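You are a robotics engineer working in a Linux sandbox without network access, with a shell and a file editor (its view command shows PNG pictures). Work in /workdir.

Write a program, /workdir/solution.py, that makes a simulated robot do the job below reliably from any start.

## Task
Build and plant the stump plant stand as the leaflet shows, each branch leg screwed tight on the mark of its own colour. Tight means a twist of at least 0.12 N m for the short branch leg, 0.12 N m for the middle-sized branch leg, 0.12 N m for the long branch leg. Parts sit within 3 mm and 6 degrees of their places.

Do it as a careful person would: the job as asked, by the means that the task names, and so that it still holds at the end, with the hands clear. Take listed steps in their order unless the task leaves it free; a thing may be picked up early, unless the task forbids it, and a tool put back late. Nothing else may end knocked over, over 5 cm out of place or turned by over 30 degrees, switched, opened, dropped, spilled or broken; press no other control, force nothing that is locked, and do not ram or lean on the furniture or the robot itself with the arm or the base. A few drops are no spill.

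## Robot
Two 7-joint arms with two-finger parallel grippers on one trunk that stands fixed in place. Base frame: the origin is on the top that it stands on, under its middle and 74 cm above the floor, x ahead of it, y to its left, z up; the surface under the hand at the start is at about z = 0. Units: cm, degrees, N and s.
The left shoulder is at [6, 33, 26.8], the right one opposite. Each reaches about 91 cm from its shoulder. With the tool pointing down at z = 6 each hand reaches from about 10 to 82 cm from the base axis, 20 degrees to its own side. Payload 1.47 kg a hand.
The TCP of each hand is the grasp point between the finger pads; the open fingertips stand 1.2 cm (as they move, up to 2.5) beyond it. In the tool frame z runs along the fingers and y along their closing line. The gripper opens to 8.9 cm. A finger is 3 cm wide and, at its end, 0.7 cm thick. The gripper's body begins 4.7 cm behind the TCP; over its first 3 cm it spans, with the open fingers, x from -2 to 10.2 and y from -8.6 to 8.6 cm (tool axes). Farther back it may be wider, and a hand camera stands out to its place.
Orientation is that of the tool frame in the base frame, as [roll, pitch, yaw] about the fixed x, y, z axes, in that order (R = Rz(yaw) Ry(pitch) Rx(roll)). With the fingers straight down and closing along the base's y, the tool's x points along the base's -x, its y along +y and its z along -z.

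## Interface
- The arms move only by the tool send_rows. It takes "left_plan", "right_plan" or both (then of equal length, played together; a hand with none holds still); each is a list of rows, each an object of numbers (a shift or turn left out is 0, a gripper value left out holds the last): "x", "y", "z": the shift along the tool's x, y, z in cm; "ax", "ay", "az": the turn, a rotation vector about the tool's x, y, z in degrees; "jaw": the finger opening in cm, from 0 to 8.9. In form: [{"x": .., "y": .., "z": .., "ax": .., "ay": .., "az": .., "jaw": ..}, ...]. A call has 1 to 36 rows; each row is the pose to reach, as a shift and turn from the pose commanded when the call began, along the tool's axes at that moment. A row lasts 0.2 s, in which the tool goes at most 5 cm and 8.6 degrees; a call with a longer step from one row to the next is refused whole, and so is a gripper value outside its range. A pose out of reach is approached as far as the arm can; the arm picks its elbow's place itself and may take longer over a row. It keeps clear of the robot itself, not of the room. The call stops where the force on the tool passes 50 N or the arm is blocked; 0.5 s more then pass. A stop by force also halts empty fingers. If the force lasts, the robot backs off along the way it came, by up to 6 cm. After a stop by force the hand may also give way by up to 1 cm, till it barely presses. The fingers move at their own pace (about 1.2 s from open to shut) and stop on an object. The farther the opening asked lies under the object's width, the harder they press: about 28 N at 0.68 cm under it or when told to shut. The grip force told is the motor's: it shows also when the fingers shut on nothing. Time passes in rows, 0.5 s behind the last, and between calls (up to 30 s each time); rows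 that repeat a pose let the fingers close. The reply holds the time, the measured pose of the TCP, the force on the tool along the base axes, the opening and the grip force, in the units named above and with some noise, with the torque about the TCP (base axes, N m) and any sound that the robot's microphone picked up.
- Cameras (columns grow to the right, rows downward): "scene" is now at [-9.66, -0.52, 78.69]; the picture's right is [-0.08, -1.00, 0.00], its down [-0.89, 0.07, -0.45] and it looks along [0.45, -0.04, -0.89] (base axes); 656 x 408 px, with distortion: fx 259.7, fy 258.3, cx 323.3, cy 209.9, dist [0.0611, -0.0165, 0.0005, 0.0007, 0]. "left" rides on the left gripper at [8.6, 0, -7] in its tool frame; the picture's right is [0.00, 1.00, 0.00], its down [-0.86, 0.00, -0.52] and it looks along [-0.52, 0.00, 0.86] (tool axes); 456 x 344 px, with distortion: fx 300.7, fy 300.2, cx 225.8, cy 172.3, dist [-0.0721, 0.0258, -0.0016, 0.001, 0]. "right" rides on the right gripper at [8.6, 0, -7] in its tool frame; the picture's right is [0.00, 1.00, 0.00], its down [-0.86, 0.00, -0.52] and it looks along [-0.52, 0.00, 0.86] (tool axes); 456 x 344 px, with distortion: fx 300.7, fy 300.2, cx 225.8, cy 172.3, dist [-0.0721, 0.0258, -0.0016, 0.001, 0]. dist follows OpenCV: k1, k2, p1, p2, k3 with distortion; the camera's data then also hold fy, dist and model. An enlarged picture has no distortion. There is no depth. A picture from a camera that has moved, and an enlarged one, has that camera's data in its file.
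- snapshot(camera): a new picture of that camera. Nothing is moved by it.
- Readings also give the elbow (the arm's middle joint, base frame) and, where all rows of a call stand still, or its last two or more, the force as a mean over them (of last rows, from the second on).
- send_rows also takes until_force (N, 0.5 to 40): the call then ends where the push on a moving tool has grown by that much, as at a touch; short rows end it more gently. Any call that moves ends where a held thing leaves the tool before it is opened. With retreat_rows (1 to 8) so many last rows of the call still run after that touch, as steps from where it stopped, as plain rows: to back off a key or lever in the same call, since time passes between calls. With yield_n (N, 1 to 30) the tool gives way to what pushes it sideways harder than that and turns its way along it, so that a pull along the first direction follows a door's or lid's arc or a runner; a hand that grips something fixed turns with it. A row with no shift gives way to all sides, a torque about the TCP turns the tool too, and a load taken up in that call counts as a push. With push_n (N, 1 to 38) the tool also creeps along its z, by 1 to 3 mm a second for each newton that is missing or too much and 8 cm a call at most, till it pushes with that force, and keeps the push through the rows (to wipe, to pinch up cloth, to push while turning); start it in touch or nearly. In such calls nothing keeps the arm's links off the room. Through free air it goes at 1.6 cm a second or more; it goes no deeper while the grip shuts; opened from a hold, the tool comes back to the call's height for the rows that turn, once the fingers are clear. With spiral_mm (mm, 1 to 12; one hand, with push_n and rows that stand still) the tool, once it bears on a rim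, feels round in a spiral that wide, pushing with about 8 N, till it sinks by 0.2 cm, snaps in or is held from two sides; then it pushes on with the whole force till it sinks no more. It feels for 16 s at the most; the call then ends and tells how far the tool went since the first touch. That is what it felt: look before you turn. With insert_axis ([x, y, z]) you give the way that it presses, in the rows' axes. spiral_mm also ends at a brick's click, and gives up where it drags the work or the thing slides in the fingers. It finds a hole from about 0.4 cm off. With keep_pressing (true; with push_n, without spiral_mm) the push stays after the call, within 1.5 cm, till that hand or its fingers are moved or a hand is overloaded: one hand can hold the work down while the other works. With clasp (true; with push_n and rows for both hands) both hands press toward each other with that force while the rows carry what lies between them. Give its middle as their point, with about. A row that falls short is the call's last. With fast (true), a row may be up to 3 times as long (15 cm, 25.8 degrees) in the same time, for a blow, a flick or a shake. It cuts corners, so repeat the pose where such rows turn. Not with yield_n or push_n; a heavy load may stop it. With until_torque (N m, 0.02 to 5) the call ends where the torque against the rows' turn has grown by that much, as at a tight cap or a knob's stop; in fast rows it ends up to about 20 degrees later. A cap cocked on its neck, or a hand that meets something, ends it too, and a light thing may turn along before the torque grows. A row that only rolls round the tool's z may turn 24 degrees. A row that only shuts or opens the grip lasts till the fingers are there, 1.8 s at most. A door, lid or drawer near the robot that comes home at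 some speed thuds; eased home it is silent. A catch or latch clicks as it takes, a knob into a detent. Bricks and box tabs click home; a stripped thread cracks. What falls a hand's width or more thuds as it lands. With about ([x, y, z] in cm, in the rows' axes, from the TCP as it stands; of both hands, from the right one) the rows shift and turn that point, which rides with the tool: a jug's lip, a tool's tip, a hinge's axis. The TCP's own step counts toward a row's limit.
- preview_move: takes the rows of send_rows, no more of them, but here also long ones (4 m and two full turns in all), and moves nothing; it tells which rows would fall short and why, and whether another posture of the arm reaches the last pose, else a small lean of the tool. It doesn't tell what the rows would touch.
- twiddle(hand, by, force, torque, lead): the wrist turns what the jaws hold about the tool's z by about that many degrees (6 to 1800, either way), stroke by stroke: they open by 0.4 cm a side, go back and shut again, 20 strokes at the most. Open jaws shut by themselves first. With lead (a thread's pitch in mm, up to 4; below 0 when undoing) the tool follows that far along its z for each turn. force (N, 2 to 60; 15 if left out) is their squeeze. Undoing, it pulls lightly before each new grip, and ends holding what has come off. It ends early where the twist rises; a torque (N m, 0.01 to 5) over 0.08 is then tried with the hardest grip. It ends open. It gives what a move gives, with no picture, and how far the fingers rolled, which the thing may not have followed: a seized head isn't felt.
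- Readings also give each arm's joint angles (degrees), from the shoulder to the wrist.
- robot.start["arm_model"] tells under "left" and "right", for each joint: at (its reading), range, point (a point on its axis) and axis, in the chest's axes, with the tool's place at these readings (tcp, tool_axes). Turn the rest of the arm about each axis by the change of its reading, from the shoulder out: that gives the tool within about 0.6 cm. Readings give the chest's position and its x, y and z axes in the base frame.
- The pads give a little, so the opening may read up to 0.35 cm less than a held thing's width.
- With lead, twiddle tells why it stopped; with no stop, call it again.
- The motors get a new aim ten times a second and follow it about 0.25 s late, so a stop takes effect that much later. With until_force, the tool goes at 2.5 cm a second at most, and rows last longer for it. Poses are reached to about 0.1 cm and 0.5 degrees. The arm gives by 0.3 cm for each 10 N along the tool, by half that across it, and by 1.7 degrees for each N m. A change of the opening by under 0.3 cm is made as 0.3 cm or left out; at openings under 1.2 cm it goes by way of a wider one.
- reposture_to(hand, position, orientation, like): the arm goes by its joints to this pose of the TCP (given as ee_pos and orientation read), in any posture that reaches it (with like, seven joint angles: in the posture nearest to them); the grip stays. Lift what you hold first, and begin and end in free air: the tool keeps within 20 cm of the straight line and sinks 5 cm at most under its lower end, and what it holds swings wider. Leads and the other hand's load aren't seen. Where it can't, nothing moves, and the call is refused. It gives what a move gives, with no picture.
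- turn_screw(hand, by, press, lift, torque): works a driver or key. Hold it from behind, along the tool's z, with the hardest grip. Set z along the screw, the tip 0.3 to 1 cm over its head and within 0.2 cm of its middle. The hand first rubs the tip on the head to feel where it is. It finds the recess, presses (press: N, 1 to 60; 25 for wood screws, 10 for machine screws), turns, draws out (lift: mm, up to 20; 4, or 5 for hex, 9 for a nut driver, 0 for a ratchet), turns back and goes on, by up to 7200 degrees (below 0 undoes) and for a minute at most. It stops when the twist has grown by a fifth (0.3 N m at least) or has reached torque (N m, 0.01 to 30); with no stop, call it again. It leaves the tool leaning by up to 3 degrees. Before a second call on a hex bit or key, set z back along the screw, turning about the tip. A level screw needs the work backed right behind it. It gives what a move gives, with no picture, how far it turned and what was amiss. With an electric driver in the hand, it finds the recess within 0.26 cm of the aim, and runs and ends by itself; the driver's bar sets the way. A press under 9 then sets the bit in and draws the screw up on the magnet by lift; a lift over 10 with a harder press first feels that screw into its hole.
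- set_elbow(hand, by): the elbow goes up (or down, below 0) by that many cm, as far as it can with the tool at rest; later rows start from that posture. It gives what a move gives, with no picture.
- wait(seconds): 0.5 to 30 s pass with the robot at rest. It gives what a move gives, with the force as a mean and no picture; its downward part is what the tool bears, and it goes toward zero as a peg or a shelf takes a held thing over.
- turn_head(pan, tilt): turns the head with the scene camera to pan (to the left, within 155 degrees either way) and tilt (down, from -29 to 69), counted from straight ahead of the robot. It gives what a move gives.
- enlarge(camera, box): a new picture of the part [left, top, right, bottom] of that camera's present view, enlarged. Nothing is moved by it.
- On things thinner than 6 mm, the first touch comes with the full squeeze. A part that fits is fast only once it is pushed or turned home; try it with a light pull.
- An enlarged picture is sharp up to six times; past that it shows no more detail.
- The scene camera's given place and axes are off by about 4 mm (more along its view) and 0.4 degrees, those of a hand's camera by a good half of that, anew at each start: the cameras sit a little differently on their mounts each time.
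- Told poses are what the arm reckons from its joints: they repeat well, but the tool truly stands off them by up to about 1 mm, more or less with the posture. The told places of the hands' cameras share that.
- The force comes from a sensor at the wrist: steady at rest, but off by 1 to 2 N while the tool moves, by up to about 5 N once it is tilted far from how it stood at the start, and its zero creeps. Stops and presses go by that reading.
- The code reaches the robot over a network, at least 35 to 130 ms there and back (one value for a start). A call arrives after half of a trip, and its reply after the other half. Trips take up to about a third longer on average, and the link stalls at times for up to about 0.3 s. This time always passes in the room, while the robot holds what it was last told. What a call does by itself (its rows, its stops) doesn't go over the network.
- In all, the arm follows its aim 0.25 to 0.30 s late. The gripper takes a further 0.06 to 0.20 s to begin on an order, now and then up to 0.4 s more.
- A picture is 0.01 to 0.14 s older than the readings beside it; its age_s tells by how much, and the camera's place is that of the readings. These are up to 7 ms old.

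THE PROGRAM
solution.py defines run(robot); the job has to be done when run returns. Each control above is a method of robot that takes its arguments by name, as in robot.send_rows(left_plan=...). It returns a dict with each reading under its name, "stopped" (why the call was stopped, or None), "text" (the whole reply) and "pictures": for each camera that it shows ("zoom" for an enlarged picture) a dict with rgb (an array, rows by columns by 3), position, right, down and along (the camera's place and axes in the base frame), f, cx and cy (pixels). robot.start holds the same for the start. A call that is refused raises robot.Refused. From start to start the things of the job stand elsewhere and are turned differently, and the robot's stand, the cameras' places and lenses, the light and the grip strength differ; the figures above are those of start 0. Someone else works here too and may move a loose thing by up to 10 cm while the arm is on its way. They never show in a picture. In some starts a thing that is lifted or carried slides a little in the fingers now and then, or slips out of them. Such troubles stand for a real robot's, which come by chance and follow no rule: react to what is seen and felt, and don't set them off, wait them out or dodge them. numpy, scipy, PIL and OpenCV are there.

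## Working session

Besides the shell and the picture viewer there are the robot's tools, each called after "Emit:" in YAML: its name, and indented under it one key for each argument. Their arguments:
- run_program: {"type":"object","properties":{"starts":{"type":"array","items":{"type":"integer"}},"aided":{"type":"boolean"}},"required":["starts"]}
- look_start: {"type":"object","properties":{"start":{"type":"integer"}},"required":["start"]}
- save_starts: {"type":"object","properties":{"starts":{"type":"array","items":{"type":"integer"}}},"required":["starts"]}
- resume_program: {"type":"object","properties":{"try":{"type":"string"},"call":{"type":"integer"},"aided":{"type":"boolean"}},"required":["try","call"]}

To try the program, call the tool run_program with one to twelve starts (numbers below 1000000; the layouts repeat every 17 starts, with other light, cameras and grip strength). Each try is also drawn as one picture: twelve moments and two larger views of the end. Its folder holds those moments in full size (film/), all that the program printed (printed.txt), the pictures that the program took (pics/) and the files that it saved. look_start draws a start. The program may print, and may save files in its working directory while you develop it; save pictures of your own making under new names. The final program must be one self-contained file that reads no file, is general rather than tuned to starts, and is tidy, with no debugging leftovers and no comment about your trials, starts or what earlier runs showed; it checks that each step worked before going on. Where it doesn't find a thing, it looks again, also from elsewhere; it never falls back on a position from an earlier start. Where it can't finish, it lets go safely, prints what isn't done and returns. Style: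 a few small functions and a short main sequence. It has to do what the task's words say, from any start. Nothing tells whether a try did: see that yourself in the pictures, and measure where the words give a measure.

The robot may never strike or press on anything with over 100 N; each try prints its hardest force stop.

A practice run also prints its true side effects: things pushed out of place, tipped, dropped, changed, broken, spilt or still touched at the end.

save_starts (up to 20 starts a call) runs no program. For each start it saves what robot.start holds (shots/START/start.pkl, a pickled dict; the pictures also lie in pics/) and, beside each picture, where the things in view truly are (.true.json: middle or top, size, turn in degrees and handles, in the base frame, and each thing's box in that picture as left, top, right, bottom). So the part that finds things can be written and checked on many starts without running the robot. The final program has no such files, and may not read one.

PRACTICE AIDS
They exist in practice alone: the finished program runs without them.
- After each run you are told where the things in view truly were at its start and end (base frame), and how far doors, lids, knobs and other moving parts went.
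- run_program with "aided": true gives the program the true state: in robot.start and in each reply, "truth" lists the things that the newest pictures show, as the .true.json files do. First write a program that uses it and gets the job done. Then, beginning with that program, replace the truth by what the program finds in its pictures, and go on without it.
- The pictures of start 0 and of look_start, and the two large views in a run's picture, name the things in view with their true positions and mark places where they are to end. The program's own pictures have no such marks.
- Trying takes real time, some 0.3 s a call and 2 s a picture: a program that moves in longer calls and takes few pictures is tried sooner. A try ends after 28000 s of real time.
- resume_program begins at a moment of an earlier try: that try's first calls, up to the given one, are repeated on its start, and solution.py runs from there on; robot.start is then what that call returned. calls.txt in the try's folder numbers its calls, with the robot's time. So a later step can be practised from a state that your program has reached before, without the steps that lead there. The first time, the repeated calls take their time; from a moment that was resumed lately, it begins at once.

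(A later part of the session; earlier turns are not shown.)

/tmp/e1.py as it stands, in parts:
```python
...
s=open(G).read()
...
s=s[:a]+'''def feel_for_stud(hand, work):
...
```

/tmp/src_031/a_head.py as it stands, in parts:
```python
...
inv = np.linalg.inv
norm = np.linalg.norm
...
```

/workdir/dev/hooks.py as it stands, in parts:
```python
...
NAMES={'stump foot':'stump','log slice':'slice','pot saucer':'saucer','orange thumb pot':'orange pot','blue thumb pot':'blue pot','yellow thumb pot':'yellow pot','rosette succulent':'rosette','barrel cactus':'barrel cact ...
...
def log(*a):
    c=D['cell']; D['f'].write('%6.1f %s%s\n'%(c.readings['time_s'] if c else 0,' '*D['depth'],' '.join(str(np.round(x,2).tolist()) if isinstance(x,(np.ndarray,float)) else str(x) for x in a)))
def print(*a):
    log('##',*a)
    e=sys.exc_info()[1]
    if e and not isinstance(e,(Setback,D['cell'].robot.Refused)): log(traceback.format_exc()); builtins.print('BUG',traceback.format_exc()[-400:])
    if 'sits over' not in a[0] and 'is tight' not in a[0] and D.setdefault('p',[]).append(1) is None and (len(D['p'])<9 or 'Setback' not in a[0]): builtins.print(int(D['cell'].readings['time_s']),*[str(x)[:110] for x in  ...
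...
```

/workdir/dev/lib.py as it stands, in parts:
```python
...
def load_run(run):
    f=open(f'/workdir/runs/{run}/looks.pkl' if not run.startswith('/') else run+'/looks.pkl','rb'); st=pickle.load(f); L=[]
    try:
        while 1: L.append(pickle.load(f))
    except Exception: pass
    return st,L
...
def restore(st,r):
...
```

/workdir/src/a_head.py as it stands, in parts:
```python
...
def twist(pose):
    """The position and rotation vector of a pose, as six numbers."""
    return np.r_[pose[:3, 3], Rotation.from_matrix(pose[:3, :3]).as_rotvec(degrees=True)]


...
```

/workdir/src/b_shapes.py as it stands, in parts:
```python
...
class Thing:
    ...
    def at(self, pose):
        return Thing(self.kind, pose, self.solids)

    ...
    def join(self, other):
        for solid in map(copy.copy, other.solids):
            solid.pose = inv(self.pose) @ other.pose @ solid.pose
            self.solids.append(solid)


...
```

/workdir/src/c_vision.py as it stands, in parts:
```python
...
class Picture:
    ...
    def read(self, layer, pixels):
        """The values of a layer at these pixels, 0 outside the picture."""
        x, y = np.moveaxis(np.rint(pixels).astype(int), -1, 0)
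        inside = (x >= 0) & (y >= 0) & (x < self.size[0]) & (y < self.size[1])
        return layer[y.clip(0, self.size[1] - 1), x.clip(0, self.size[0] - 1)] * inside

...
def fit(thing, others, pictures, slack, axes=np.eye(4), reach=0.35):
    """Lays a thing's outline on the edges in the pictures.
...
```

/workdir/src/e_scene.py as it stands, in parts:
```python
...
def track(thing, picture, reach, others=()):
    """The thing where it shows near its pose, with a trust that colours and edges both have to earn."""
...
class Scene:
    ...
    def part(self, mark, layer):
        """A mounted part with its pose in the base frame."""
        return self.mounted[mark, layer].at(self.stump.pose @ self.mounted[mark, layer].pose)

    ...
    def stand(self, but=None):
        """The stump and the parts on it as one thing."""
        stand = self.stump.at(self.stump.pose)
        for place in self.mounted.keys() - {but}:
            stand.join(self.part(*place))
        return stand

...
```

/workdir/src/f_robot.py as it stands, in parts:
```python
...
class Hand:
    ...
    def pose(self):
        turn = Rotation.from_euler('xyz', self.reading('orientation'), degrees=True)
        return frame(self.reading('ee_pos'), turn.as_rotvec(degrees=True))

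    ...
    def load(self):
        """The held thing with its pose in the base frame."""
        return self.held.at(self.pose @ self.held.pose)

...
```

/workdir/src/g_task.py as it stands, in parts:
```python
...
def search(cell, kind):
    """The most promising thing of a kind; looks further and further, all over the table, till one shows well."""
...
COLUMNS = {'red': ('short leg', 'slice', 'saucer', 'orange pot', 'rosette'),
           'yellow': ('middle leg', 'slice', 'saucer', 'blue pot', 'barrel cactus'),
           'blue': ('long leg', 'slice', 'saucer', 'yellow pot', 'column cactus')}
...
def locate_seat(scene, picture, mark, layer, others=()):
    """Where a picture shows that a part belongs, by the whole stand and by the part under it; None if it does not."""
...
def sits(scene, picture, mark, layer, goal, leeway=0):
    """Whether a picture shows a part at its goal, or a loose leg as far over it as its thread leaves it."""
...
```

```bash
cd /workdir; python3 dev/score.py 032 2>&1 | tail -20; sed -n 1,40p dev/score.py
```

```text
    return _quantile_unchecked(
        a, q, axis, out, overwrite_input, method, keepdims, weights)
    return _ureduce(a,
                    func=_quantile_ureduce_func,
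    ...<5 lines>...
                    overwrite_input=overwrite_input,
                    method=method)
    r = func(a, **kwargs)
    result = _quantile(arr,
                       quantiles=q,
    ...<2 lines>...
                       out=out,
                       weights=wgt)
    slices_having_nans = np.isnan(arr[-1, ...])
                                  ~~~^^^^^^^^^
IndexError: index -1 is out of bounds for axis 0 with size 0
exec(open('/workdir/dev/lib.py').read())
# per column: where each layer ended against the leg; and the pot just after it was let go
A={k:[] for k in ('slice','saucer','pot0','pot','potrel','plant','plantrel','yaw')}
for d in sorted(glob.glob('/workdir/runs/%s_*'%sys.argv[1])):
    st,L=load_run(d.split("/")[-1]); out=[]
    for mark,col in COLUMNS.items():
        pos={}
        for r in L:
            if r['stump'] is None: continue
            for l in range(5):
                if (mark,l) in r['mounted']:
                    g=(r['stump']@seat_of(mark,l))[:3,3]; T=r['readings'].get('truth') or []
                    c=[t for t in T if NAMES.get(t['name'])==col[l] and norm(np.array(t['centre'][:2])-g[:2])<1 and t['centre'][2]>g[2]]
                    S=[t for t in T if t['name']=='stump foot']
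                    if S: last=S[0]
                    if c:
                        pos[l]=np.array(c[0]['centre'][:2])
                        if l==3 and (mark,4) not in r['mounted']: pos['p0']=pos[l]
                        if l==1: pos['yaw']=(c[0]['yaw']-last['yaw']-MARKS[mark]-90+90)%180-90
        if not all(k in pos for k in (1,2,3,4)): out.append('incomplete'); continue
        ref=pos[1]; v=dict(slice=norm(pos[1]-pos.get(0,ref)),saucer=norm(pos[2]-ref),pot0=norm(pos.get('p0',pos[3])-ref),pot=norm(pos[3]-ref),potrel=norm(pos[3]-pos[2]),plant=norm(pos[4]-ref),plantrel=norm(pos[4]-pos[3]),yaw=abs(pos['yaw']))
        for k in v: A[k].append(v[k])
        out.append('sau %.2f pot %.2f>%.2f pl %.2f y%d'%(v['saucer'],v['pot0'],v['pot'],v['plant'],v['yaw']))
    print(d.split('start')[-1],' | '.join(out))
for k in A: print(k,np.percentile(A[k],[50,90,100]).round(2),end='; ')
```

```bash
cd /workdir; grep -E "calibrate ->|seat |under |mount|close_on|load moved|touch_down|scrutinise" runs/032_start81/log.txt | awk '$1>560 || /calibrate/' | cut -c1-150; ls runs/032_start81 runs/032_start81/film | head -40
```

```text
  59.4 calibrate -> [-0.15, 0.04, -0.17, 0.01, -0.05, 0.01] 
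  80.1 calibrate -> [0.11, 0.06, -0.01, 0.05, -0.04, -0.03] 
 560.6  load moved [-0.08, -0.04, 0.03] [-0.19, -0.16] w 5.81 
 567.8   touch_down -> 0.82 off [0.01, -0.05] [-0.4, -1.4, 0.2]
 574.8  seat yellow 1 True trust 0.59 [-0.02, -0.01, -1.66] 
 585.0  scrutinise -> slice 0.72 [9,-12]  hole 0.93
 595.2  close_on -> seeming [-0.13, -0.01, 0.21] [-0.58, -0.27] 
 597.3 mount left blue 1
 599.6  load moved [-0.04, 0.07, -0.05] [0.38, 0.72] w 5.81 
 607.9   touch_down -> 0.85 off [-0.03, 0.07] [0.5, 0.3, -0.2]
 617.7  seat blue 1 True trust 0.67 [-0.12, 0.04, 0.87] 
 626.7  scrutinise -> saucer 0.78 [63,-18] 
 637.5  close_on -> seeming [-0.09, -0.03, 0.25] [-0.64, 0.0] 
 639.1 mount right red 2
 641.3  load moved [-0.03, 0.01, 0.08] [-0.38, 0.0] w 5.12 
 648.4   touch_down -> -0.02 off [-0.04, 0.01] [-0.1, -0.6, 0.4]
 652.4  seat red 2 True trust 0.78 [0.1, 0.05, -0.0] 
 652.4  under red 1 True trust 0.85 [-0.11, 0.08, -2.87] 
 661.1  scrutinise -> saucer 0.84 [74,27] 
 671.3  close_on -> seeming [-0.18, 0.07, 0.27] [-0.84, -0.0] 
 672.9 mount left yellow 2
 676.0  load moved [0.06, -0.04, 0.16] [-0.85, 0.0] w 5.05  ADOPT [0.23, 0.0] 
 685.9   touch_down -> 0.08 off [-0.01, 0.04] [-0.1, 0.6, 0.5]
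 689.5  seat yellow 2 True trust 0.82 [0.01, 0.06, -0.0] 
 689.5  under yellow 1 True trust 0.9 [0.02, 0.08, 0.6] 
 692.1  scrutinise -> saucer 0.75 [61,-10] 
 701.9  close_on -> seeming [-0.18, -0.01, 0.23] [-0.8, -0.0] 
 703.3 mount left blue 2
 705.6  load moved [-0.1, -0.04, -0.03] [-0.23, -0.0] w 5.15 
 712.3   touch_down -> 0.2 off [-0.04, -0.04] [-0.3, 0.1, 0.2]
 715.9  seat blue 2 True trust 0.86 [-0.07, 0.01, 0.0] 
 715.9  under blue 1 True trust 0.9 [0.01, -0.04, 0.29] 
 723.0  scrutinise -> orange pot 0.81 [85,-2] 
 734.9  close_on -> seeming [-0.18, 0.02, 0.21] [0.57, 0.0] 
 743.8 load moved [-0.07, -0.07, -0.12] [0.27, 0.0] w 4.72 
 753.5 touch_down -> 0.04 off [0.0, -0.01] [3.1, 4.3, -0.3]
 763.3  scrutinise -> orange pot 0.78 [70,-17] 
 774.2  close_on -> seeming [-0.15, -0.0, 0.25] [1.45, -0.0] 
 775.8 mount right red 3
 778.9  load moved [-0.09, 0.05, -0.02] [-0.69, -0.0] w 4.69 
 787.5   touch_down -> -0.02 off [0.02, -0.02] [-0.2, -0.6, 1.0]
 791.1  seat red 3 True trust 0.78 [0.09, -0.11, 0.0] 
 791.1  under red 1 True trust 0.78 [-0.12, 0.11, -1.12] 
 793.9  scrutinise -> blue pot 0.73 [45,18] 
 804.0  close_on -> seeming [0.02, 0.03, 0.11] [1.42, 0.0] 
 805.4 mount right yellow 3
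 807.9  load moved [-0.08, 0.02, 0.09] [-0.51, -0.0] w 4.75 
 816.7   touch_down -> -0.04 off [0.08, -0.01] [0.0, -0.8, 1.1]
 820.3  seat yellow 3 True trust 0.77 [0.01, -0.07, 0.0] 
 820.3  under yellow 1 True trust 0.86 [-0.02, 0.14, 0.88] 
 824.4  scrutinise -> yellow pot 0.87 [70,-1] 
 834.7  close_on -> seeming [-0.11, 0.04, 0.18] [0.85, -0.0] 
 836.9 mount right blue 3
 840.5  load moved [-0.05, -0.02, 0.04] [0.31, -0.0] w 4.69 
 849.1   touch_down -> 0.01 off [0.09, 0.04] [0.0, -0.7, 1.1]
 852.7  seat blue 3 True trust 0.78 [-0.11, 0.12, -0.0] 
 852.7  under blue 1 True trust 0.77 [0.11, -0.1, 1.88] 
 871.1  scrutinise -> rosette 0.57 [78,-5] 
 881.2  close_on -> seeming [-0.25, 0.01, 0.25] [0.85, -0.0] 
 886.5 load moved [-0.14, 0.03, 0.21] [-0.64, -0.0] w 3.76 
 893.5 touch_down -> 0.05 off [0.0, 0.03] [0.3, -0.7, 1.1]
 897.8  scrutinise -> rosette 0.51 [66,-14] 
 906.4  close_on -> seeming [-0.47, -0.01, 0.82] [0.92, 0.0] 
 908.0 mount right red 4
 935.5  under red 1 True trust 0.94 [-0.04, 0.05, 1.48] 
 935.5  seat red 3 True trust 0.78 [0.07, -0.18, 0.0] 
 939.7  under yellow 1 True trust 0.96 [0.09, 0.09, -1.57] 
 939.7  seat yellow 3 True trust 0.82 [-0.05, -0.05, 0.0] 
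 942.7  under blue 1 True trust 0.97 [0.01, -0.01, 2.15] 
 942.7  seat blue 3 True trust 0.91 [-0.04, 0.25, -0.0] 
 952.7  scrutinise -> rosette 0.52 [55,-10] L80 
 962.4  close_on -> seeming [-0.56, 0.05, 0.16] [1.47, -0.0] 
 967.5 load moved [-0.02, -0.06, 0.08] [-0.72, 0.0] w 3.76 
 974.8 touch_down -> -0.04 off [-0.04, 0.01] [1.7, 1.0, 0.1]
 994.7  scrutinise -> rosette 0.61 [62,-17] L80 
1003.5  close_on -> seeming [-0.35, -0.04, 0.29] [0.12, 0.0] 
1010.0 load moved [-0.25, 0.03, 0.14] [0.19, 0.0] w 3.7 
1018.3 touch_down -> 0.25 off [0.05, 0.03] [0.0, -0.8, 0.9]
1025.2  scrutinise -> rosette 0.49 [62,-18] 
1034.8  close_on -> seeming [-0.38, 0.02, 0.9] [-0.57, 0.0] 
1036.1 mount right red 4
1038.2  load moved [-0.06, 0.03, -0.13] [-1.22, 0.0] w 3.76  ADOPT [-0.0, 0.0] 
1046.2   touch_down -> -0.11 off [0.04, 0.0] [0.5, -0.6, 0.9]
1049.8  seat red 4 True trust 0.39 [0.03, 0.09, -0.0] 
1049.8  under red 1 True trust 0.73 [-0.23, 0.08, 1.67] 
1049.8  under red 3 True trust 0.93 [0.08, -0.0, 0.0] 
1057.2  scrutinise -> barrel 0.58 [63,12] 
1066.7  close_on -> seeming [0.2, 0.02, -0.32] [-1.98, 0.0] 
1068.3 mount left yellow 4
1071.5  load moved [0.05, -0.02, -0.09] [-0.82, -0.0] w 3.23 
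1081.1   touch_down -> -0.1 off [0.04, -0.05] [0.9, 0.5, 0.7]
1084.7  seat yellow 4 True trust 0.49 [-0.05, -0.09, 0.0] 
1084.7  under yellow 1 True trust 0.97 [0.09, 0.1, -1.11] 
1084.7  under yellow 3 True trust 0.91 [-0.03, -0.05, 0.0] 
1090.6  scrutinise -> column 0.55 [59,1] 
1098.9  close_on -> seeming [-0.15, 0.01, 0.23] [0.47, -0.0] 
1100.4 mount left blue 4
1105.2  load moved [-0.16, -0.01, 0.08] [-1.44, 0.0] w 2.08 
1115.1   touch_down -> -0.03 off [0.04, -0.04] [0.2, 0.7, 0.7]
1118.7  seat blue 4 True trust 0.51 [0.03, -0.06, -0.0] 
1118.7  under blue 1 True trust 0.91 [0.04, -0.17, 1.46] 
1118.7  under blue 3 True trust 0.94 [-0.05, 0.1, 0.0] 
1121.8  under red 1 True trust 0.94 [-0.2, 0.08, -3.07] 
1121.8  under red 3 True trust 0.91 [0.13, -0.09, 0.0] 
1121.8  seat red 4 True trust 0.54 [-0.11, -0.08, -0.0] 
1123.8  under yellow 1 True trust 0.97 [0.08, 0.21, -0.8] 
1123.8  under yellow 3 True trust 0.9 [-0.02, -0.02, 0.0] 
1123.8  seat yellow 4 True trust 0.46 [-0.07, -0.17, 0.0] 
1126.3  under blue 1 True trust 0.95 [0.03, -0.18, 2.42] 
1126.3  under blue 3 True trust 0.96 [-0.03, 0.17, 0.0] 
1126.3  seat blue 4 True trust 0.46 [-0.02, 0.05, 0.0] 
runs/032_start81:
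calls.txt
film
film.png
log.txt
looks.pkl
pics
printed.txt
solution.py

runs/032_start81/film:
00_0s.png
01_58s.png
02_97s.png
03_141s.png
04_200s.png
05_292s.png
06_362s.png
07_500s.png
08_684s.png
09_887s.png
10_989s.png
11_1132s.png
```

```bash
cd /workdir; for r in $(ls runs | cut -d_ -f1 | sort -u | tail -14); do n=$(cat runs/${r}_*/log.txt 2>/dev/null | grep -cE "seat [a-z]+ 3 .*err"); echo -n "$r:$n "; done; echo; cat > /tmp/drift.py <<'EOF'
import re,glob,numpy as np
A={l:[] for l in range(5)}
for f in glob.glob('/workdir/runs/03[12]_*/log.txt')+glob.glob('/workdir/runs/029_*/log.txt'):
    cur=None
    for l in open(f):
        m=re.search(r'mount (left|right) \w+ (\d)',l)
        if m: cur=int(m[2])
        m=re.search(r'   touch_down -> (\S+) off \[(\S+), (\S+)\]',l)
        if m and cur is not None and abs(float(m[1]))<.3: A[cur].append([float(m[2]),float(m[3])])
for l in A:
    a=np.array(A[l]).reshape(-1,2)
    if len(a): print(l,len(a),a.mean(0).round(3),a.std(0).round(3),np.percentile(np.linalg.norm(a,axis=1),[50,90,100]).round(2))
EOF
python3 /tmp/drift.py; grep -m3 -E "seat [a-z]+ 3 .*err" runs/02[5-8]_*/log.txt | head -5
```

```text
019:0 020:110 021:43 022:0 023:0 024:0 025:0 026:73 027:0 028:0 029:0 030:0 031:0 032:0 
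0 4 [-0.012  0.   ] [0.015 0.02 ] [0.03 0.03 0.04]
1 40 [ 0.023 -0.007] [0.027 0.035] [0.04 0.07 0.1 ]
2 87 [0.018 0.005] [0.037 0.029] [0.04 0.08 0.11]
3 93 [0.019 0.006] [0.035 0.033] [0.04 0.08 0.1 ]
4 85 [0.021 0.008] [0.028 0.031] [0.04 0.07 0.08]
runs/026_start34/log.txt:1732.0  seat red 3 True trust 0.77 [0.03, -0.03, 0.0] err [0.01, 0.08, 0.05] lean 0/0
runs/026_start34/log.txt:1760.7  seat yellow 3 True trust 0.73 [0.04, 0.09, -0.0] err [0.01, -0.02, 0.05] lean 0/0
runs/026_start34/log.txt:1792.4  seat blue 3 True trust 0.78 [-0.11, -0.12, -0.0] err [0.04, -0.01, 0.05] lean 0/0
runs/026_start35/log.txt: 807.6  seat red 3 True trust 0.74 [-0.1, 0.13, 0.0] err [-0.05, 0.02, 0.05] lean 0/0
runs/026_start35/log.txt: 834.3  seat yellow 3 True trust 0.68 [0.08, 0.11, 0.0] err [-0.11, -0.05, 0.05] lean 0/0
```

```bash
cd /workdir; cat > /tmp/potacc.py <<'EOF'
exec(open('/workdir/dev/lib.py').read())
R=[]
for d in sorted(glob.glob('/workdir/runs/02[016]_*'))[int(sys.argv[1])::2]:
    st,L=load_run(d.split('/')[-1]); prev=None
    for r in L:
        new=prev is not None and [p for p in r['mounted'] if p not in prev['mounted']]
        if new and new[0][1]==3 and r['by']=='mount' and prev['by']=='mount' and r['readings'].get('truth'):
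            mark=new[0][0]; T=r['readings']['truth']
            try:
                c0,P0,_=restore(st,prev); c0.scene.tight=set(COLUMNS); h=[h for h in c0.hands if h.side==prev['camera']][0]
                goal0=locate_seat(c0.scene,P0,mark,3,[h.load()])
                c,P,_=restore(st,r); s=c.scene; s.tight=set(COLUMNS)
                seen=track(s.part(mark,3).at(goal0),P,.8,[s.stand(but=(mark,3)),*s.loose])
                goal=locate_seat(s,P,mark,3,[seen])
                sa=fit(s.part(mark,2),[s.stand(but=(mark,2)),seen],[P],(.2,.2,0,0,0,0),reach=.4)
                def tr(kind): return min([np.array(t['centre'][:2]) for t in T if NAMES.get(t['name'])==kind and t['centre'][2]>5],key=lambda p:norm(p-goal[:2,3]))
                pot,sau,sl=tr(COLUMNS[mark][3]),tr('saucer'),tr('slice')
                if norm(sau-pot)>1 or norm(sl-pot)>1: raise ValueError
            except Exception as e: prev=r; continue
            Rt=h.pose[:2,:2].T
            R.append([Rt@v for v in (pot-sau,pot-sl,seen.pose[:2,3]-goal0[:2,3],seen.pose[:2,3]-goal[:2,3],seen.pose[:2,3]-sa.pose[:2,3],seen.pose[:2,3]-pot,goal0[:2,3]-(sl+sau)/2,goal[:2,3]-(sl+sau)/2)])
        prev=r
np.save('/tmp/pa%s.npy'%sys.argv[1],np.array(R))
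EOF
(OMP_NUM_THREADS=1 python3 /tmp/potacc.py 0 & OMP_NUM_THREADS=1 python3 /tmp/potacc.py 1; wait); cat > /tmp/pa.py <<'EOF'
import numpy as np
R=np.vstack([np.load('/tmp/pa%d.npy'%k) for k in (0,1)]); print(len(R))
names='pot-sau pot-sl seen-goal0 seen-goal seen-seensau seen-pot goal0-true goal-true'.split()
for k,n in enumerate(names): print(n,R[:,k].mean(0).round(3),R[:,k].std(0).round(3))
t=(R[:,0]+R[:,1])/2
for k in (2,3,4):
    for g in (.5,.75,1):
        e=R[:,:2]-g*R[:,k:k+1]; print(names[k],g,'resid vs saucer',e[:,0].mean(0).round(3),e[:,0].std(0).round(3),'vs slice',e[:,1].std(0).round(3),'max',np.linalg.norm(e,axis=2).max(0).round(2))
print('raw max',np.linalg.norm(R[:,:2],axis=2).max(0))
EOF
python3 /tmp/pa.py
```

```text
137
pot-sau [ 0.025 -0.011] [0.106 0.075]
pot-sl [ 0.044 -0.009] [0.142 0.093]
seen-goal0 [ 0.087 -0.004] [0.136 0.06 ]
seen-goal [0.156 0.008] [0.208 0.067]
seen-seensau [0.182 0.006] [0.234 0.07 ]
seen-pot [0.052 0.015] [0.103 0.065]
goal0-true [-0.001  0.009] [0.071 0.07 ]
goal-true [-0.069 -0.004] [0.095 0.07 ]
seen-goal0 0.5 resid vs saucer [-0.019 -0.009] [0.073 0.061] vs slice [0.105 0.077] max [0.33 0.31]
seen-goal0 0.75 resid vs saucer [-0.04  -0.008] [0.076 0.059] vs slice [0.099 0.072] max [0.59 0.49]
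seen-goal0 1 resid vs saucer [-0.062 -0.007] [0.093 0.061] vs slice [0.105 0.07 ] max [0.85 0.75]
seen-goal 0.5 resid vs saucer [-0.053 -0.015] [0.066 0.059] vs slice [0.083 0.077] max [0.36 0.37]
seen-goal 0.75 resid vs saucer [-0.092 -0.017] [0.095 0.057] vs slice [0.091 0.074] max [0.64 0.54]
seen-goal 1 resid vs saucer [-0.13  -0.019] [0.138 0.06 ] vs slice [0.123 0.074] max [0.92 0.82]
seen-seensau 0.5 resid vs saucer [-0.066 -0.014] [0.075 0.057] vs slice [0.092 0.078] max [0.37 0.47]
seen-seensau 0.75 resid vs saucer [-0.111 -0.015] [0.114 0.054] vs slice [0.113 0.076] max [0.64 0.65]
seen-seensau 1 resid vs saucer [-0.157 -0.017] [0.165 0.057] vs slice [0.155 0.078] max [0.92 0.83]
raw max [0.2236068  0.31622776]
```

```bash
cd /workdir; awk '$1>515 && $1<680' runs/032_start86/log.txt | grep -v route | cut -c1-170 | head -60; for s in 80 83 84; do grep -B7 "## Setback" runs/032_start$s/log.txt | cut -c1-170; done; grep -h FORCE runs/032_*/log.txt | awk '{print $5}' | sort | uniq -c
```

```text
 515.2  twist_felt -> 0.21 q7 -22.3 [0.8, 0.6, 0.6]
 517.7 ## The middle leg is tight.
 517.7 pick_up long leg 0.60 [24,23] right cost 0.9 tilt -0 w 3.7
 520.9  look 35 right call 268
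 520.9  scrutinise -> long leg 0.65 [24,23] 
 537.3   look 36 right call 276
 537.3  close_on -> seeming [0.08, -0.03, -0.03] [-1.47, -0.0] 
 539.2 pick_up -> w 2.2
 539.2 mount right blue 0
 541.7  look 37 right call 279
 541.7  load moved [0.65, -0.03, -0.21] [4.72, 0.0] w 2.2  ADOPT [0.58, 0.0] 
 541.7  locate_stand -> True [35.19, -17.4, -22.47] 
 545.5   touch_down -> 2.27 off [-0.02, 0.04] [0.5, 0.6, 0.7]
 545.5  sink -> False [-0.02, 0.04, 2.27] [0.5, 0.6, 0.7]
 554.4  caught -> False 15.96 [0.6, 0.9, -0.1]
 555.8 ## Setback: the long leg did not find its seat.
 555.8 mount right blue 0
 557.8  look 38 right call 293
 557.8  load moved [0.22, -0.02, 0.36] [4.58, 0.0] w 2.17  ADOPT [0.65, 0.0] 
 557.8  locate_stand -> True [35.2, -17.44, -22.48] 
 561.9   touch_down -> 1.85 off [0.05, -0.04] [0.1, 1.0, 0.9]
 561.9  sink -> False [0.05, -0.04, 1.85] [0.1, 1.0, 0.9]
 571.7  caught -> False 16.23 [0.5, 0.9, 0.1]
 573.1 ## Setback: the long leg did not find its seat.
 573.1 mount right blue 0
 574.5  look 39 right call 307
 574.5  load moved [-0.08, -0.03, 0.75] [1.91, -0.0] w 2.17  ADOPT [0.63, 0.0] 
 574.5  locate_stand -> True [35.18, -17.42, -22.58] 
 578.9   touch_down -> 1.25 off [0.04, 0.01] [0.4, 0.4, 0.7]
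 578.9  sink -> False [0.04, 0.01, 1.25] [0.4, 0.4, 0.7]
 587.9  caught -> False 16.2 [0.2, 0.9, -0.4]
 589.3 ## Setback: the long leg did not find its seat.
 595.7 look 40 right call 322
 595.7 load moved [0.01, 0.0, 0.54] [1.07, -0.0] w 2.17  ADOPT [0.55, 0.0] 
 603.9 touch_down -> 0.18 off [0.05, -0.03] [0.7, 0.9, 0.8]
 606.8 release -> long leg 0.60 [35,-45] tilt -0
 615.0  look 41 scene call 334
 615.0  follow_leaflet -> [62.36, 5.66, -46.06]
 615.0  look 42 scene call 343
 615.0  locate_stand -> True [35.67, -17.56, -22.98] 
 615.0 survey -> slice 0.73 [16,13] | slice 0.81 [28,3] | strip 0.65 [35,10] | slice 0.69 [8,-20] | orange pot 0.69 [56,-31] | blue pot 0.78 [54,-53] | yellow pot 0.88 [6
 615.0 inspect
 615.0 pick_up long leg 0.60 [35,-45] right cost 1.6 tilt -0 w 3.7
 633.9  look 43 right call 347
 633.9  scrutinise -> long leg 0.60 [35,-45] 
 645.9   look 44 right call 355
 645.9  close_on -> seeming [0.1, -0.0, -0.06] [-0.95, 0.0] 
 647.9 pick_up -> w 2.2
 647.9 mount right blue 0
 652.2  look 45 right call 359
 652.2  load moved [-0.04, -0.01, -0.03] [-0.33, 0.0] w 2.2 
 652.2  locate_stand -> True [35.22, -17.45, -22.57] 
 661.6   touch_down -> 0.6 off [0.06, 0.01] [-0.2, 0.3, 0.5]
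 661.6  sink -> True [0.06, 0.01, 0.6] [-0.2, 0.3, 0.5]
 666.4  release -> long leg 0.60 [32,-13] z5.6 tilt -0
 666.4  look 46 right call 369
 666.4  seat blue 0 True trust 0.57 [0.02, -0.01, 0.0] 
 666.4 ## The long leg sits over the blue mark.
 666.4 tighten blue
 666.4  wrist_room -> (-105.0, 225.0)
 941.8  under yellow 1 True trust 0.9 [-0.01, 0.0, 2.27] 
 941.8 ## The saucer sits over the yellow mark.
 941.8 pick_up saucer 0.71 [75,-21] right cost 1.0 tilt -0 w 6.6
 941.8  route left 0 vias [30.0, -3.0, 0.0, 31.0, 0.0, 5.0, -114.0]
 948.3  route right 0 vias [10.0, 57.0, 0.0, 53.0, -0.0, 71.0, 70.0]
 952.5  look 61 right call 494
 952.5  scrutinise -> saucer 0.72 [75,-21] 
 964.2 ## Setback: the fingers missed the saucer.
 134.7  locate_stand -> True [26.63, -33.55, -128.91] 
 134.7  admit yellow pot 0.54 [-10,-7] 
 134.7 calibrate -> [-0.19, -0.08, -0.03, 0.1, -0.11, -0.02] 
 134.7 pick_up short leg 0.76 [26,-8] L90 right cost 8.1 tilt 33 w 3.7
 167.8  route right 0 vias [56.0, -28.0, 0.0, 172.0, -67.0, 23.0, -78.0]
 172.7  look 17 right call 62
 172.7  scrutinise -> short leg 0.73 [26,-8] L90 
 183.5 ## Setback: the fingers missed the short leg.
1264.1  locate_stand -> True [27.84, -29.71, -50.45] 
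1264.1  under red 1 True trust 0.87 [-0.04, 0.04, 1.67] 
1264.1 ## The orange pot sits over the red mark.
1264.1 pick_up blue pot 0.76 [67,-24] right cost 1.4 tilt -0 w 6.2
1264.1  route right 0 vias [8.0, 35.0, 0.0, 87.0, -0.0, 58.0, 38.0]
1269.8  look 86 right call 643
1269.8  scrutinise -> blue pot 0.84 [68,-24] 
1282.1 ## Setback: the fingers missed the blue pot.
      2 send_rows
```

```bash
cd /workdir; grep -E "locate_stand|FORCE|mount|tighten" runs/032_start80/log.txt | cut -c1-140 | head -50
```

```text
  23.7  locate_stand -> True [43.85, 4.76, 90.43] 
  27.4  locate_stand -> True [43.87, 4.76, 90.42] 
  32.8  locate_stand -> True [43.86, 4.81, 90.36] 
  36.1  locate_stand -> True [43.83, 4.78, 90.12] 
  53.6  locate_stand -> True [43.72, 4.78, 89.99] 
  56.8  locate_stand -> True [43.77, 4.73, 90.07] 
  60.8  locate_stand -> True [43.88, 4.65, 89.8] 
  66.4  locate_stand -> True [43.88, 4.8, 89.78] 
 227.0 mount right red 0
 229.3  locate_stand -> True [43.93, 4.81, 90.21] 
 245.5    FORCE call 109 send_rows right [-3.0, -7.2, 5.9] [-0.05, -0.01, 0.03]
 250.8 tighten red
 253.3  locate_stand -> True [43.91, 4.78, 90.16] 
 437.7 mount left yellow 0
 440.4  locate_stand -> True [43.78, 4.83, 90.34] 
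 454.0 tighten yellow
 457.1  locate_stand -> True [43.76, 4.84, 90.65] 
 586.6 mount right blue 0
 589.3  locate_stand -> True [43.72, 4.74, 90.3] 
 605.0 tighten blue
 607.9  locate_stand -> True [43.68, 4.65, 90.18] 
 757.2 mount right red 1
 762.3  locate_stand -> True [43.72, 4.69, 89.83] 
 796.1 mount right yellow 1
 799.1  locate_stand -> True [43.61, 4.66, 89.87] 
 827.1 mount right blue 1
 829.8  locate_stand -> True [43.62, 4.66, 89.55] 
 857.1   FORCE call 437 send_rows right [6.3, -6.6, 5.1] [-0.05, -0.1, 0.01]
 887.8 mount left red 2
 891.1  locate_stand -> True [43.36, 4.72, 91.86] 
 903.5  locate_stand -> True [43.36, 4.69, 92.03] 
 925.3 mount left yellow 2
 929.3  locate_stand -> True [43.31, 4.76, 91.45] 
 941.8  locate_stand -> True [43.29, 4.74, 91.64] 
 971.9  locate_stand -> True [43.27, 4.84, 91.58] 
 986.2  locate_stand -> True [43.34, 4.7, 92.08] 
 986.2  locate_stand -> True [43.32, 4.71, 92.26] 
 989.0  locate_stand -> True [43.27, 4.73, 91.66] 
 989.0  locate_stand -> True [43.3, 4.74, 91.3] 
 992.4  locate_stand -> True [43.31, 4.7, 92.04] 
 995.9  locate_stand -> True [43.32, 4.63, 92.24] 
1020.6 mount right blue 2
1022.5  locate_stand -> True [43.22, 4.53, 91.71] 
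1037.0  locate_stand -> True [43.27, 4.52, 91.92] 
1099.4 mount right red 3
1101.3  locate_stand -> True [43.29, 4.61, 91.84] 
1117.1  locate_stand -> True [43.32, 4.64, 91.78] 
1173.5 mount left yellow 3
1178.2  locate_stand -> True [43.29, 4.72, 92.37] 
1191.4  locate_stand -> True [43.27, 4.71, 92.09] 
```

```bash
cd /workdir; awk '$1>815 && $1<865' runs/032_start80/log.txt | grep -v route | cut -c1-150; grep -E "(seat|under) blue 1" runs/032_start80/log.txt | cut -c1-100; echo; grep -h -A3 -E "mount (left|right) \w+ 1" runs/032_*/log.txt >/dev/null; cat > /tmp/sl.py <<'EOF'
import re,glob
for f in sorted(glob.glob('/workdir/runs/03[12]_*/log.txt')+glob.glob('/workdir/runs/029_*/log.txt')):
    cur=None;out=[]
    for l in open(f):
        m=re.search(r'mount (left|right) \w+ (\d)',l)
        if m: cur=int(m[2])
        m=re.search(r'^\s*(\S+)   touch_down -> (\S+)',l)
        if m and cur==1: t0=float(m[1]); h=float(m[2])
        m=re.search(r'^\s*(\S+)  sink -> (\w+) \[(\S+), (\S+), (\S+)\] \[(\S+), (\S+), (\S+)\]',l)
        if m and cur==1 and .45<h<1.45: out.append('%.2f %ds %s d(%s,%s) F(%s,%s)'%(h,float(m[1])-t0,m[2][0],m[3],m[4],m[6],m[7]))
    print(f.split('/')[-2],' | '.join(out))
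EOF
python3 /tmp/sl.py | cut -c1-170
```

```text
 815.6  look 49 right call 422
 815.6  scrutinise -> slice 0.69 [18,6]  hole 0.93
 825.2   look 50 right call 428
 825.2  close_on -> seeming [-0.13, 0.02, 0.17] [-0.15, 1.47] 
 827.1 pick_up -> w 5.8
 827.1 mount right blue 1
 829.8  look 51 right call 431
 829.8  load moved [-0.13, -0.02, 0.06] [-0.19, 0.29] w 5.8 
 829.8  locate_stand -> True [43.62, 4.66, 89.55] 
 838.3   touch_down -> 0.71 off [0.08, -0.05] [1.2, 0.4, -0.8]
 857.1   FORCE call 437 send_rows right [6.3, -6.6, 5.1] [-0.05, -0.1, 0.01]
 857.1  sink -> True [-0.05, -0.14, -0.0] [6.3, -6.6, 5.1]
 863.0  release -> slice 0.60 [41,0] z13.2 tilt -0
 863.0  look 52 right call 441
 863.0  seat blue 1 True trust 0.64 [-0.12, -0.19, -3.09] 
 863.0 ## The slice sits over the blue mark.
 863.0 pick_up saucer 0.85 [72,24] left cost 1.0 tilt -0 w 6.6
 863.0  seat blue 1 True trust 0.64 [-0.12, -0.19, -3.09] 
 992.4  seat blue 1 False trust 0.67 [-0.03, -0.01, -7.05] 
 995.9  seat blue 1 True trust 0.74 [-0.06, 0.06, -2.73] 
1037.0  under blue 1 True trust 0.88 [-0.09, 0.01, -3.36] 
1232.2  under blue 1 True trust 0.82 [-0.17, -0.02, -3.52] 
1341.5  under blue 1 True trust 0.88 [-0.13, -0.02, -4.6] 
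1362.4  under blue 1 True trust 0.94 [-0.14, -0.06, -2.69] 

029_start49 0.76 7s T d(-0.13,-0.05) F(-0.5,0.5) | 0.80 3s T d(-0.09,0.06) F(-0.6,0.2) | 0.82 3s T d(-0.03,0.07) F(-0.9,0.0)
029_start50 0.79 5s T d(-0.01,-0.12) F(-0.1,0.2) | 1.16 3s T d(-0.16,-0.16) F(0.1,-0.3) | 0.55 7s T d(0.01,-0.0) F(1.1,0.3)
029_start51 0.71 7s T d(-0.14,0.05) F(-0.2,-0.8)
029_start52 0.73 9s T d(-0.33,-0.11) F(0.3,0.0) | 0.68 5s T d(0.06,-0.28) F(1.4,-0.4) | 0.80 3s T d(0.02,-0.1) F(0.8,-0.6)
029_start53 0.78 15s T d(0.01,0.35) F(-0.5,0.8) | 0.64 9s T d(0.05,0.06) F(-0.1,2.6)
029_start54 0.83 7s T d(-0.06,-0.04) F(1.2,0.4) | 0.78 6s T d(-0.11,0.04) F(0.8,0.5)
029_start55 
029_start56 0.81 3s T d(-0.03,0.11) F(0.0,0.3)
029_start57 
029_start58 0.76 3s T d(0.05,0.03) F(0.2,0.8)
029_start59 0.71 3s T d(-0.11,0.07) F(-0.6,0.8)
029_start60 0.72 15s T d(-0.29,0.08) F(0.6,0.0) | 0.95 3s T d(0.15,0.02) F(1.1,0.5)
031_start61 
031_start62 0.71 15s T d(0.12,-0.01) F(-0.3,0.0)
031_start63 0.84 4s T d(-0.14,-0.12) F(-0.8,0.8) | 0.77 4s T d(-0.08,0.06) F(0.2,-0.1) | 0.54 4s T d(-0.12,0.07) F(-0.8,1.1)
031_start64 0.51 7s T d(0.0,0.05) F(-2.3,-1.0)
031_start65 
031_start66 0.89 4s T d(0.21,0.02) F(-1.0,-0.1) | 0.81 4s T d(0.15,-0.01) F(-2.8,0.8)
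031_start67 0.73 6s T d(-0.05,-0.03) F(-0.6,0.0) | 0.71 6s T d(-0.03,-0.08) F(-0.5,0.3)
031_start68 0.49 10s T d(-0.03,-0.19) F(-2.2,-1.8)
031_start69 0.91 7s T d(0.02,-0.11) F(-1.2,0.9) | 0.91 4s T d(-0.0,-0.1) F(-0.7,0.7)
031_start70 0.50 9s T d(0.04,-0.08) F(-1.1,-0.4)
031_start71 0.63 6s T d(-0.0,-0.13) F(-1.7,-0.6) | 0.83 4s T d(0.05,-0.07) F(-1.8,-1.3)
031_start74 
032_start75 0.75 5s T d(0.05,-0.08) F(0.5,0.4) | 0.70 4s T d(-0.06,0.08) F(0.3,-0.8)
032_start76 
032_start77 0.93 3s T d(0.06,-0.15) F(0.0,-0.8) | 0.76 9s T d(-0.0,0.05) F(-0.8,-1.5) | 0.70 7s T d(-0.01,0.13) F(0.7,0.6)
032_start78 0.91 3s T d(-0.02,0.09) F(-0.5,-0.1) | 0.78 3s T d(-0.09,-0.08) F(-0.2,-0.4) | 0.85 3s T d(-0.14,-0.0) F(-0.6,0.6)
032_start79 
032_start80 0.71 18s T d(-0.05,-0.14) F(6.3,-6.6)
032_start81 0.82 3s T d(-0.02,-0.16) F(-0.2,-0.9) | 0.85 6s T d(-0.09,0.12) F(0.5,0.5)
032_start82 0.49 11s T d(-0.05,-0.02) F(-0.2,0.5) | 0.64 5s T d(0.05,-0.09) F(-0.3,0.9)
032_start83 0.83 8s T d(0.12,-0.0) F(-0.2,0.6)
032_start84 
032_start85 
032_start86 0.75 3s T d(-0.0,-0.0) F(0.3,0.3)
```

```bash
cd /workdir; cat > /tmp/slchk.py <<'EOF'
exec(open('/workdir/dev/lib.py').read())
out=[]
for d in sorted(glob.glob('/workdir/runs/03[12]_*')+glob.glob('/workdir/runs/029_*'))[int(sys.argv[1])::2]:
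    st,L=load_run(d.split('/')[-1]); prev=None; o=[]
    for r in L:
        new=prev is not None and [p for p in r['mounted'] if p not in prev['mounted']]
        if new and new[0][1]==1 and r['by']=='mount' and prev['by']=='mount':
            mark=new[0][0]; c,P,_=restore(st,r); s=c.scene; s.tight=set(COLUMNS); y0=twist(s.stump.pose)[5]
            goal=locate_seat(s,P,mark,1,[s.part(mark,1)])
            if goal is None: o.append('NONE')
            else:
                seen=track(s.part(mark,1).at(goal),P,.8,[s.stand(but=(mark,1)),*s.loose]); off=twist(inv(goal)@seen.pose)
                o.append('%.2f %.1f (%.1f)%s'%(norm(off[:2]),off[5],twist(s.stump.pose)[5]-y0,'' if sits(s,P,mark,1,goal) else ' FALSE'))
        prev=r
    print(d.split('/')[-1],' | '.join(o))
EOF
(OMP_NUM_THREADS=1 python3 /tmp/slchk.py 0 > /tmp/o0 & OMP_NUM_THREADS=1 python3 /tmp/slchk.py 1 >/tmp/o1; wait); sort /tmp/o0 /tmp/o1
```

```text
029_start49 0.09 0.7 (-0.1) | 0.06 0.1 (0.3) | 0.02 -0.8 (0.1)
029_start50 0.04 3.9 (0.2) | 0.06 0.6 (0.0) | 0.10 -0.1 (0.4)
029_start51 0.13 3.2 (-0.0) | 0.12 1.0 (0.4) | 0.08 0.1 (-0.0)
029_start52 0.02 0.9 (-2.1) | 0.10 3.2 (-0.6) | 0.05 0.8 (-0.1)
029_start53 0.15 2.4 (-1.6) | 0.10 -0.1 (0.0) | 0.11 -1.3 (1.1)
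029_start54 0.08 0.1 (-0.2) | 0.08 -0.1 (0.6) | 0.06 0.1 (-0.0)
029_start55 0.10 -0.2 (0.2) | 0.10 -0.4 (0.4) | 0.08 0.1 (-0.4)
029_start56 0.06 2.7 (-0.0) | 0.03 0.2 (-0.2) | 0.07 -0.5 (0.2)
029_start57 
029_start58 0.15 -1.0 (0.4) | 0.03 0.9 (-0.0) | 0.13 -0.1 (0.0)
029_start59 0.05 1.9 (-0.4) | 0.06 -0.8 (0.0) | 0.10 -2.2 (-0.6)
029_start60 0.18 -2.0 (-0.9) | 0.10 -1.4 (0.2) | 0.08 -1.2 (-0.1)
031_start61 
031_start62 0.10 -0.3 (-1.0) | 0.05 6.6 (-0.2) FALSE
031_start63 0.16 -0.1 (0.3) | 0.10 -0.0 (-0.2) | 0.09 0.6 (-0.1)
031_start64 0.04 0.4 (-0.3) | 0.07 -0.5 (0.1) | 0.10 0.2 (0.1)
031_start65 0.08 -2.7 (-0.2) | 0.11 0.2 (0.3) | 0.12 -0.5 (-0.2)
031_start66 0.09 -0.7 (-0.1) | 0.04 -0.8 (0.2) | 0.04 0.6 (-0.2)
031_start67 0.06 -1.3 (-0.0) | 0.06 8.5 (-0.3) FALSE | 0.11 2.4 (-0.0)
031_start68 0.11 -0.1 (-0.2) | 0.08 -0.6 (0.0) | 0.11 -2.9 (0.8)
031_start69 0.08 1.5 (-0.4) | 0.03 3.2 (0.2) | 0.03 -1.6 (-0.1)
031_start70 0.10 -3.1 (0.1) | 0.07 2.2 (-0.1) | 0.10 2.9 (-0.3)
031_start71 0.11 1.2 (-0.6) | 0.07 1.8 (0.2) | 0.08 -0.4 (0.2)
031_start74 
032_start75 0.11 -1.9 (-0.1) | 0.19 0.7 (0.4) | 0.10 0.0 (0.1)
032_start76 
032_start77 0.07 0.3 (-0.1) | 0.08 -0.7 (0.0) | 0.11 -1.3 (0.6)
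032_start78 0.16 -1.3 (0.3) | 0.02 1.6 (0.0) | 0.10 -0.5 (-0.0)
032_start79 
032_start80 0.08 -2.5 (-0.2) | 0.08 0.0 (0.2) | 0.05 -3.6 (2.1)
032_start81 0.10 1.1 (-0.2) | 0.09 -1.9 (0.5) | 0.12 3.9 (-0.4)
032_start82 0.11 -0.7 (-0.3) | 0.14 0.2 (1.3) | 0.13 -0.7 (-0.2)
032_start83 0.07 -0.9 (-0.2) | 0.06 -0.9 (0.5) | 0.06 -0.6 (0.0)
032_start84 0.08 1.9 (-0.1) | 0.06 -0.3 (-0.1) | 0.10 -1.2 (0.3)
032_start85 
032_start86 0.09 -1.4 (-0.2) | 0.08 0.3 (0.2) | 0.08 -0.2 (-0.3)
```

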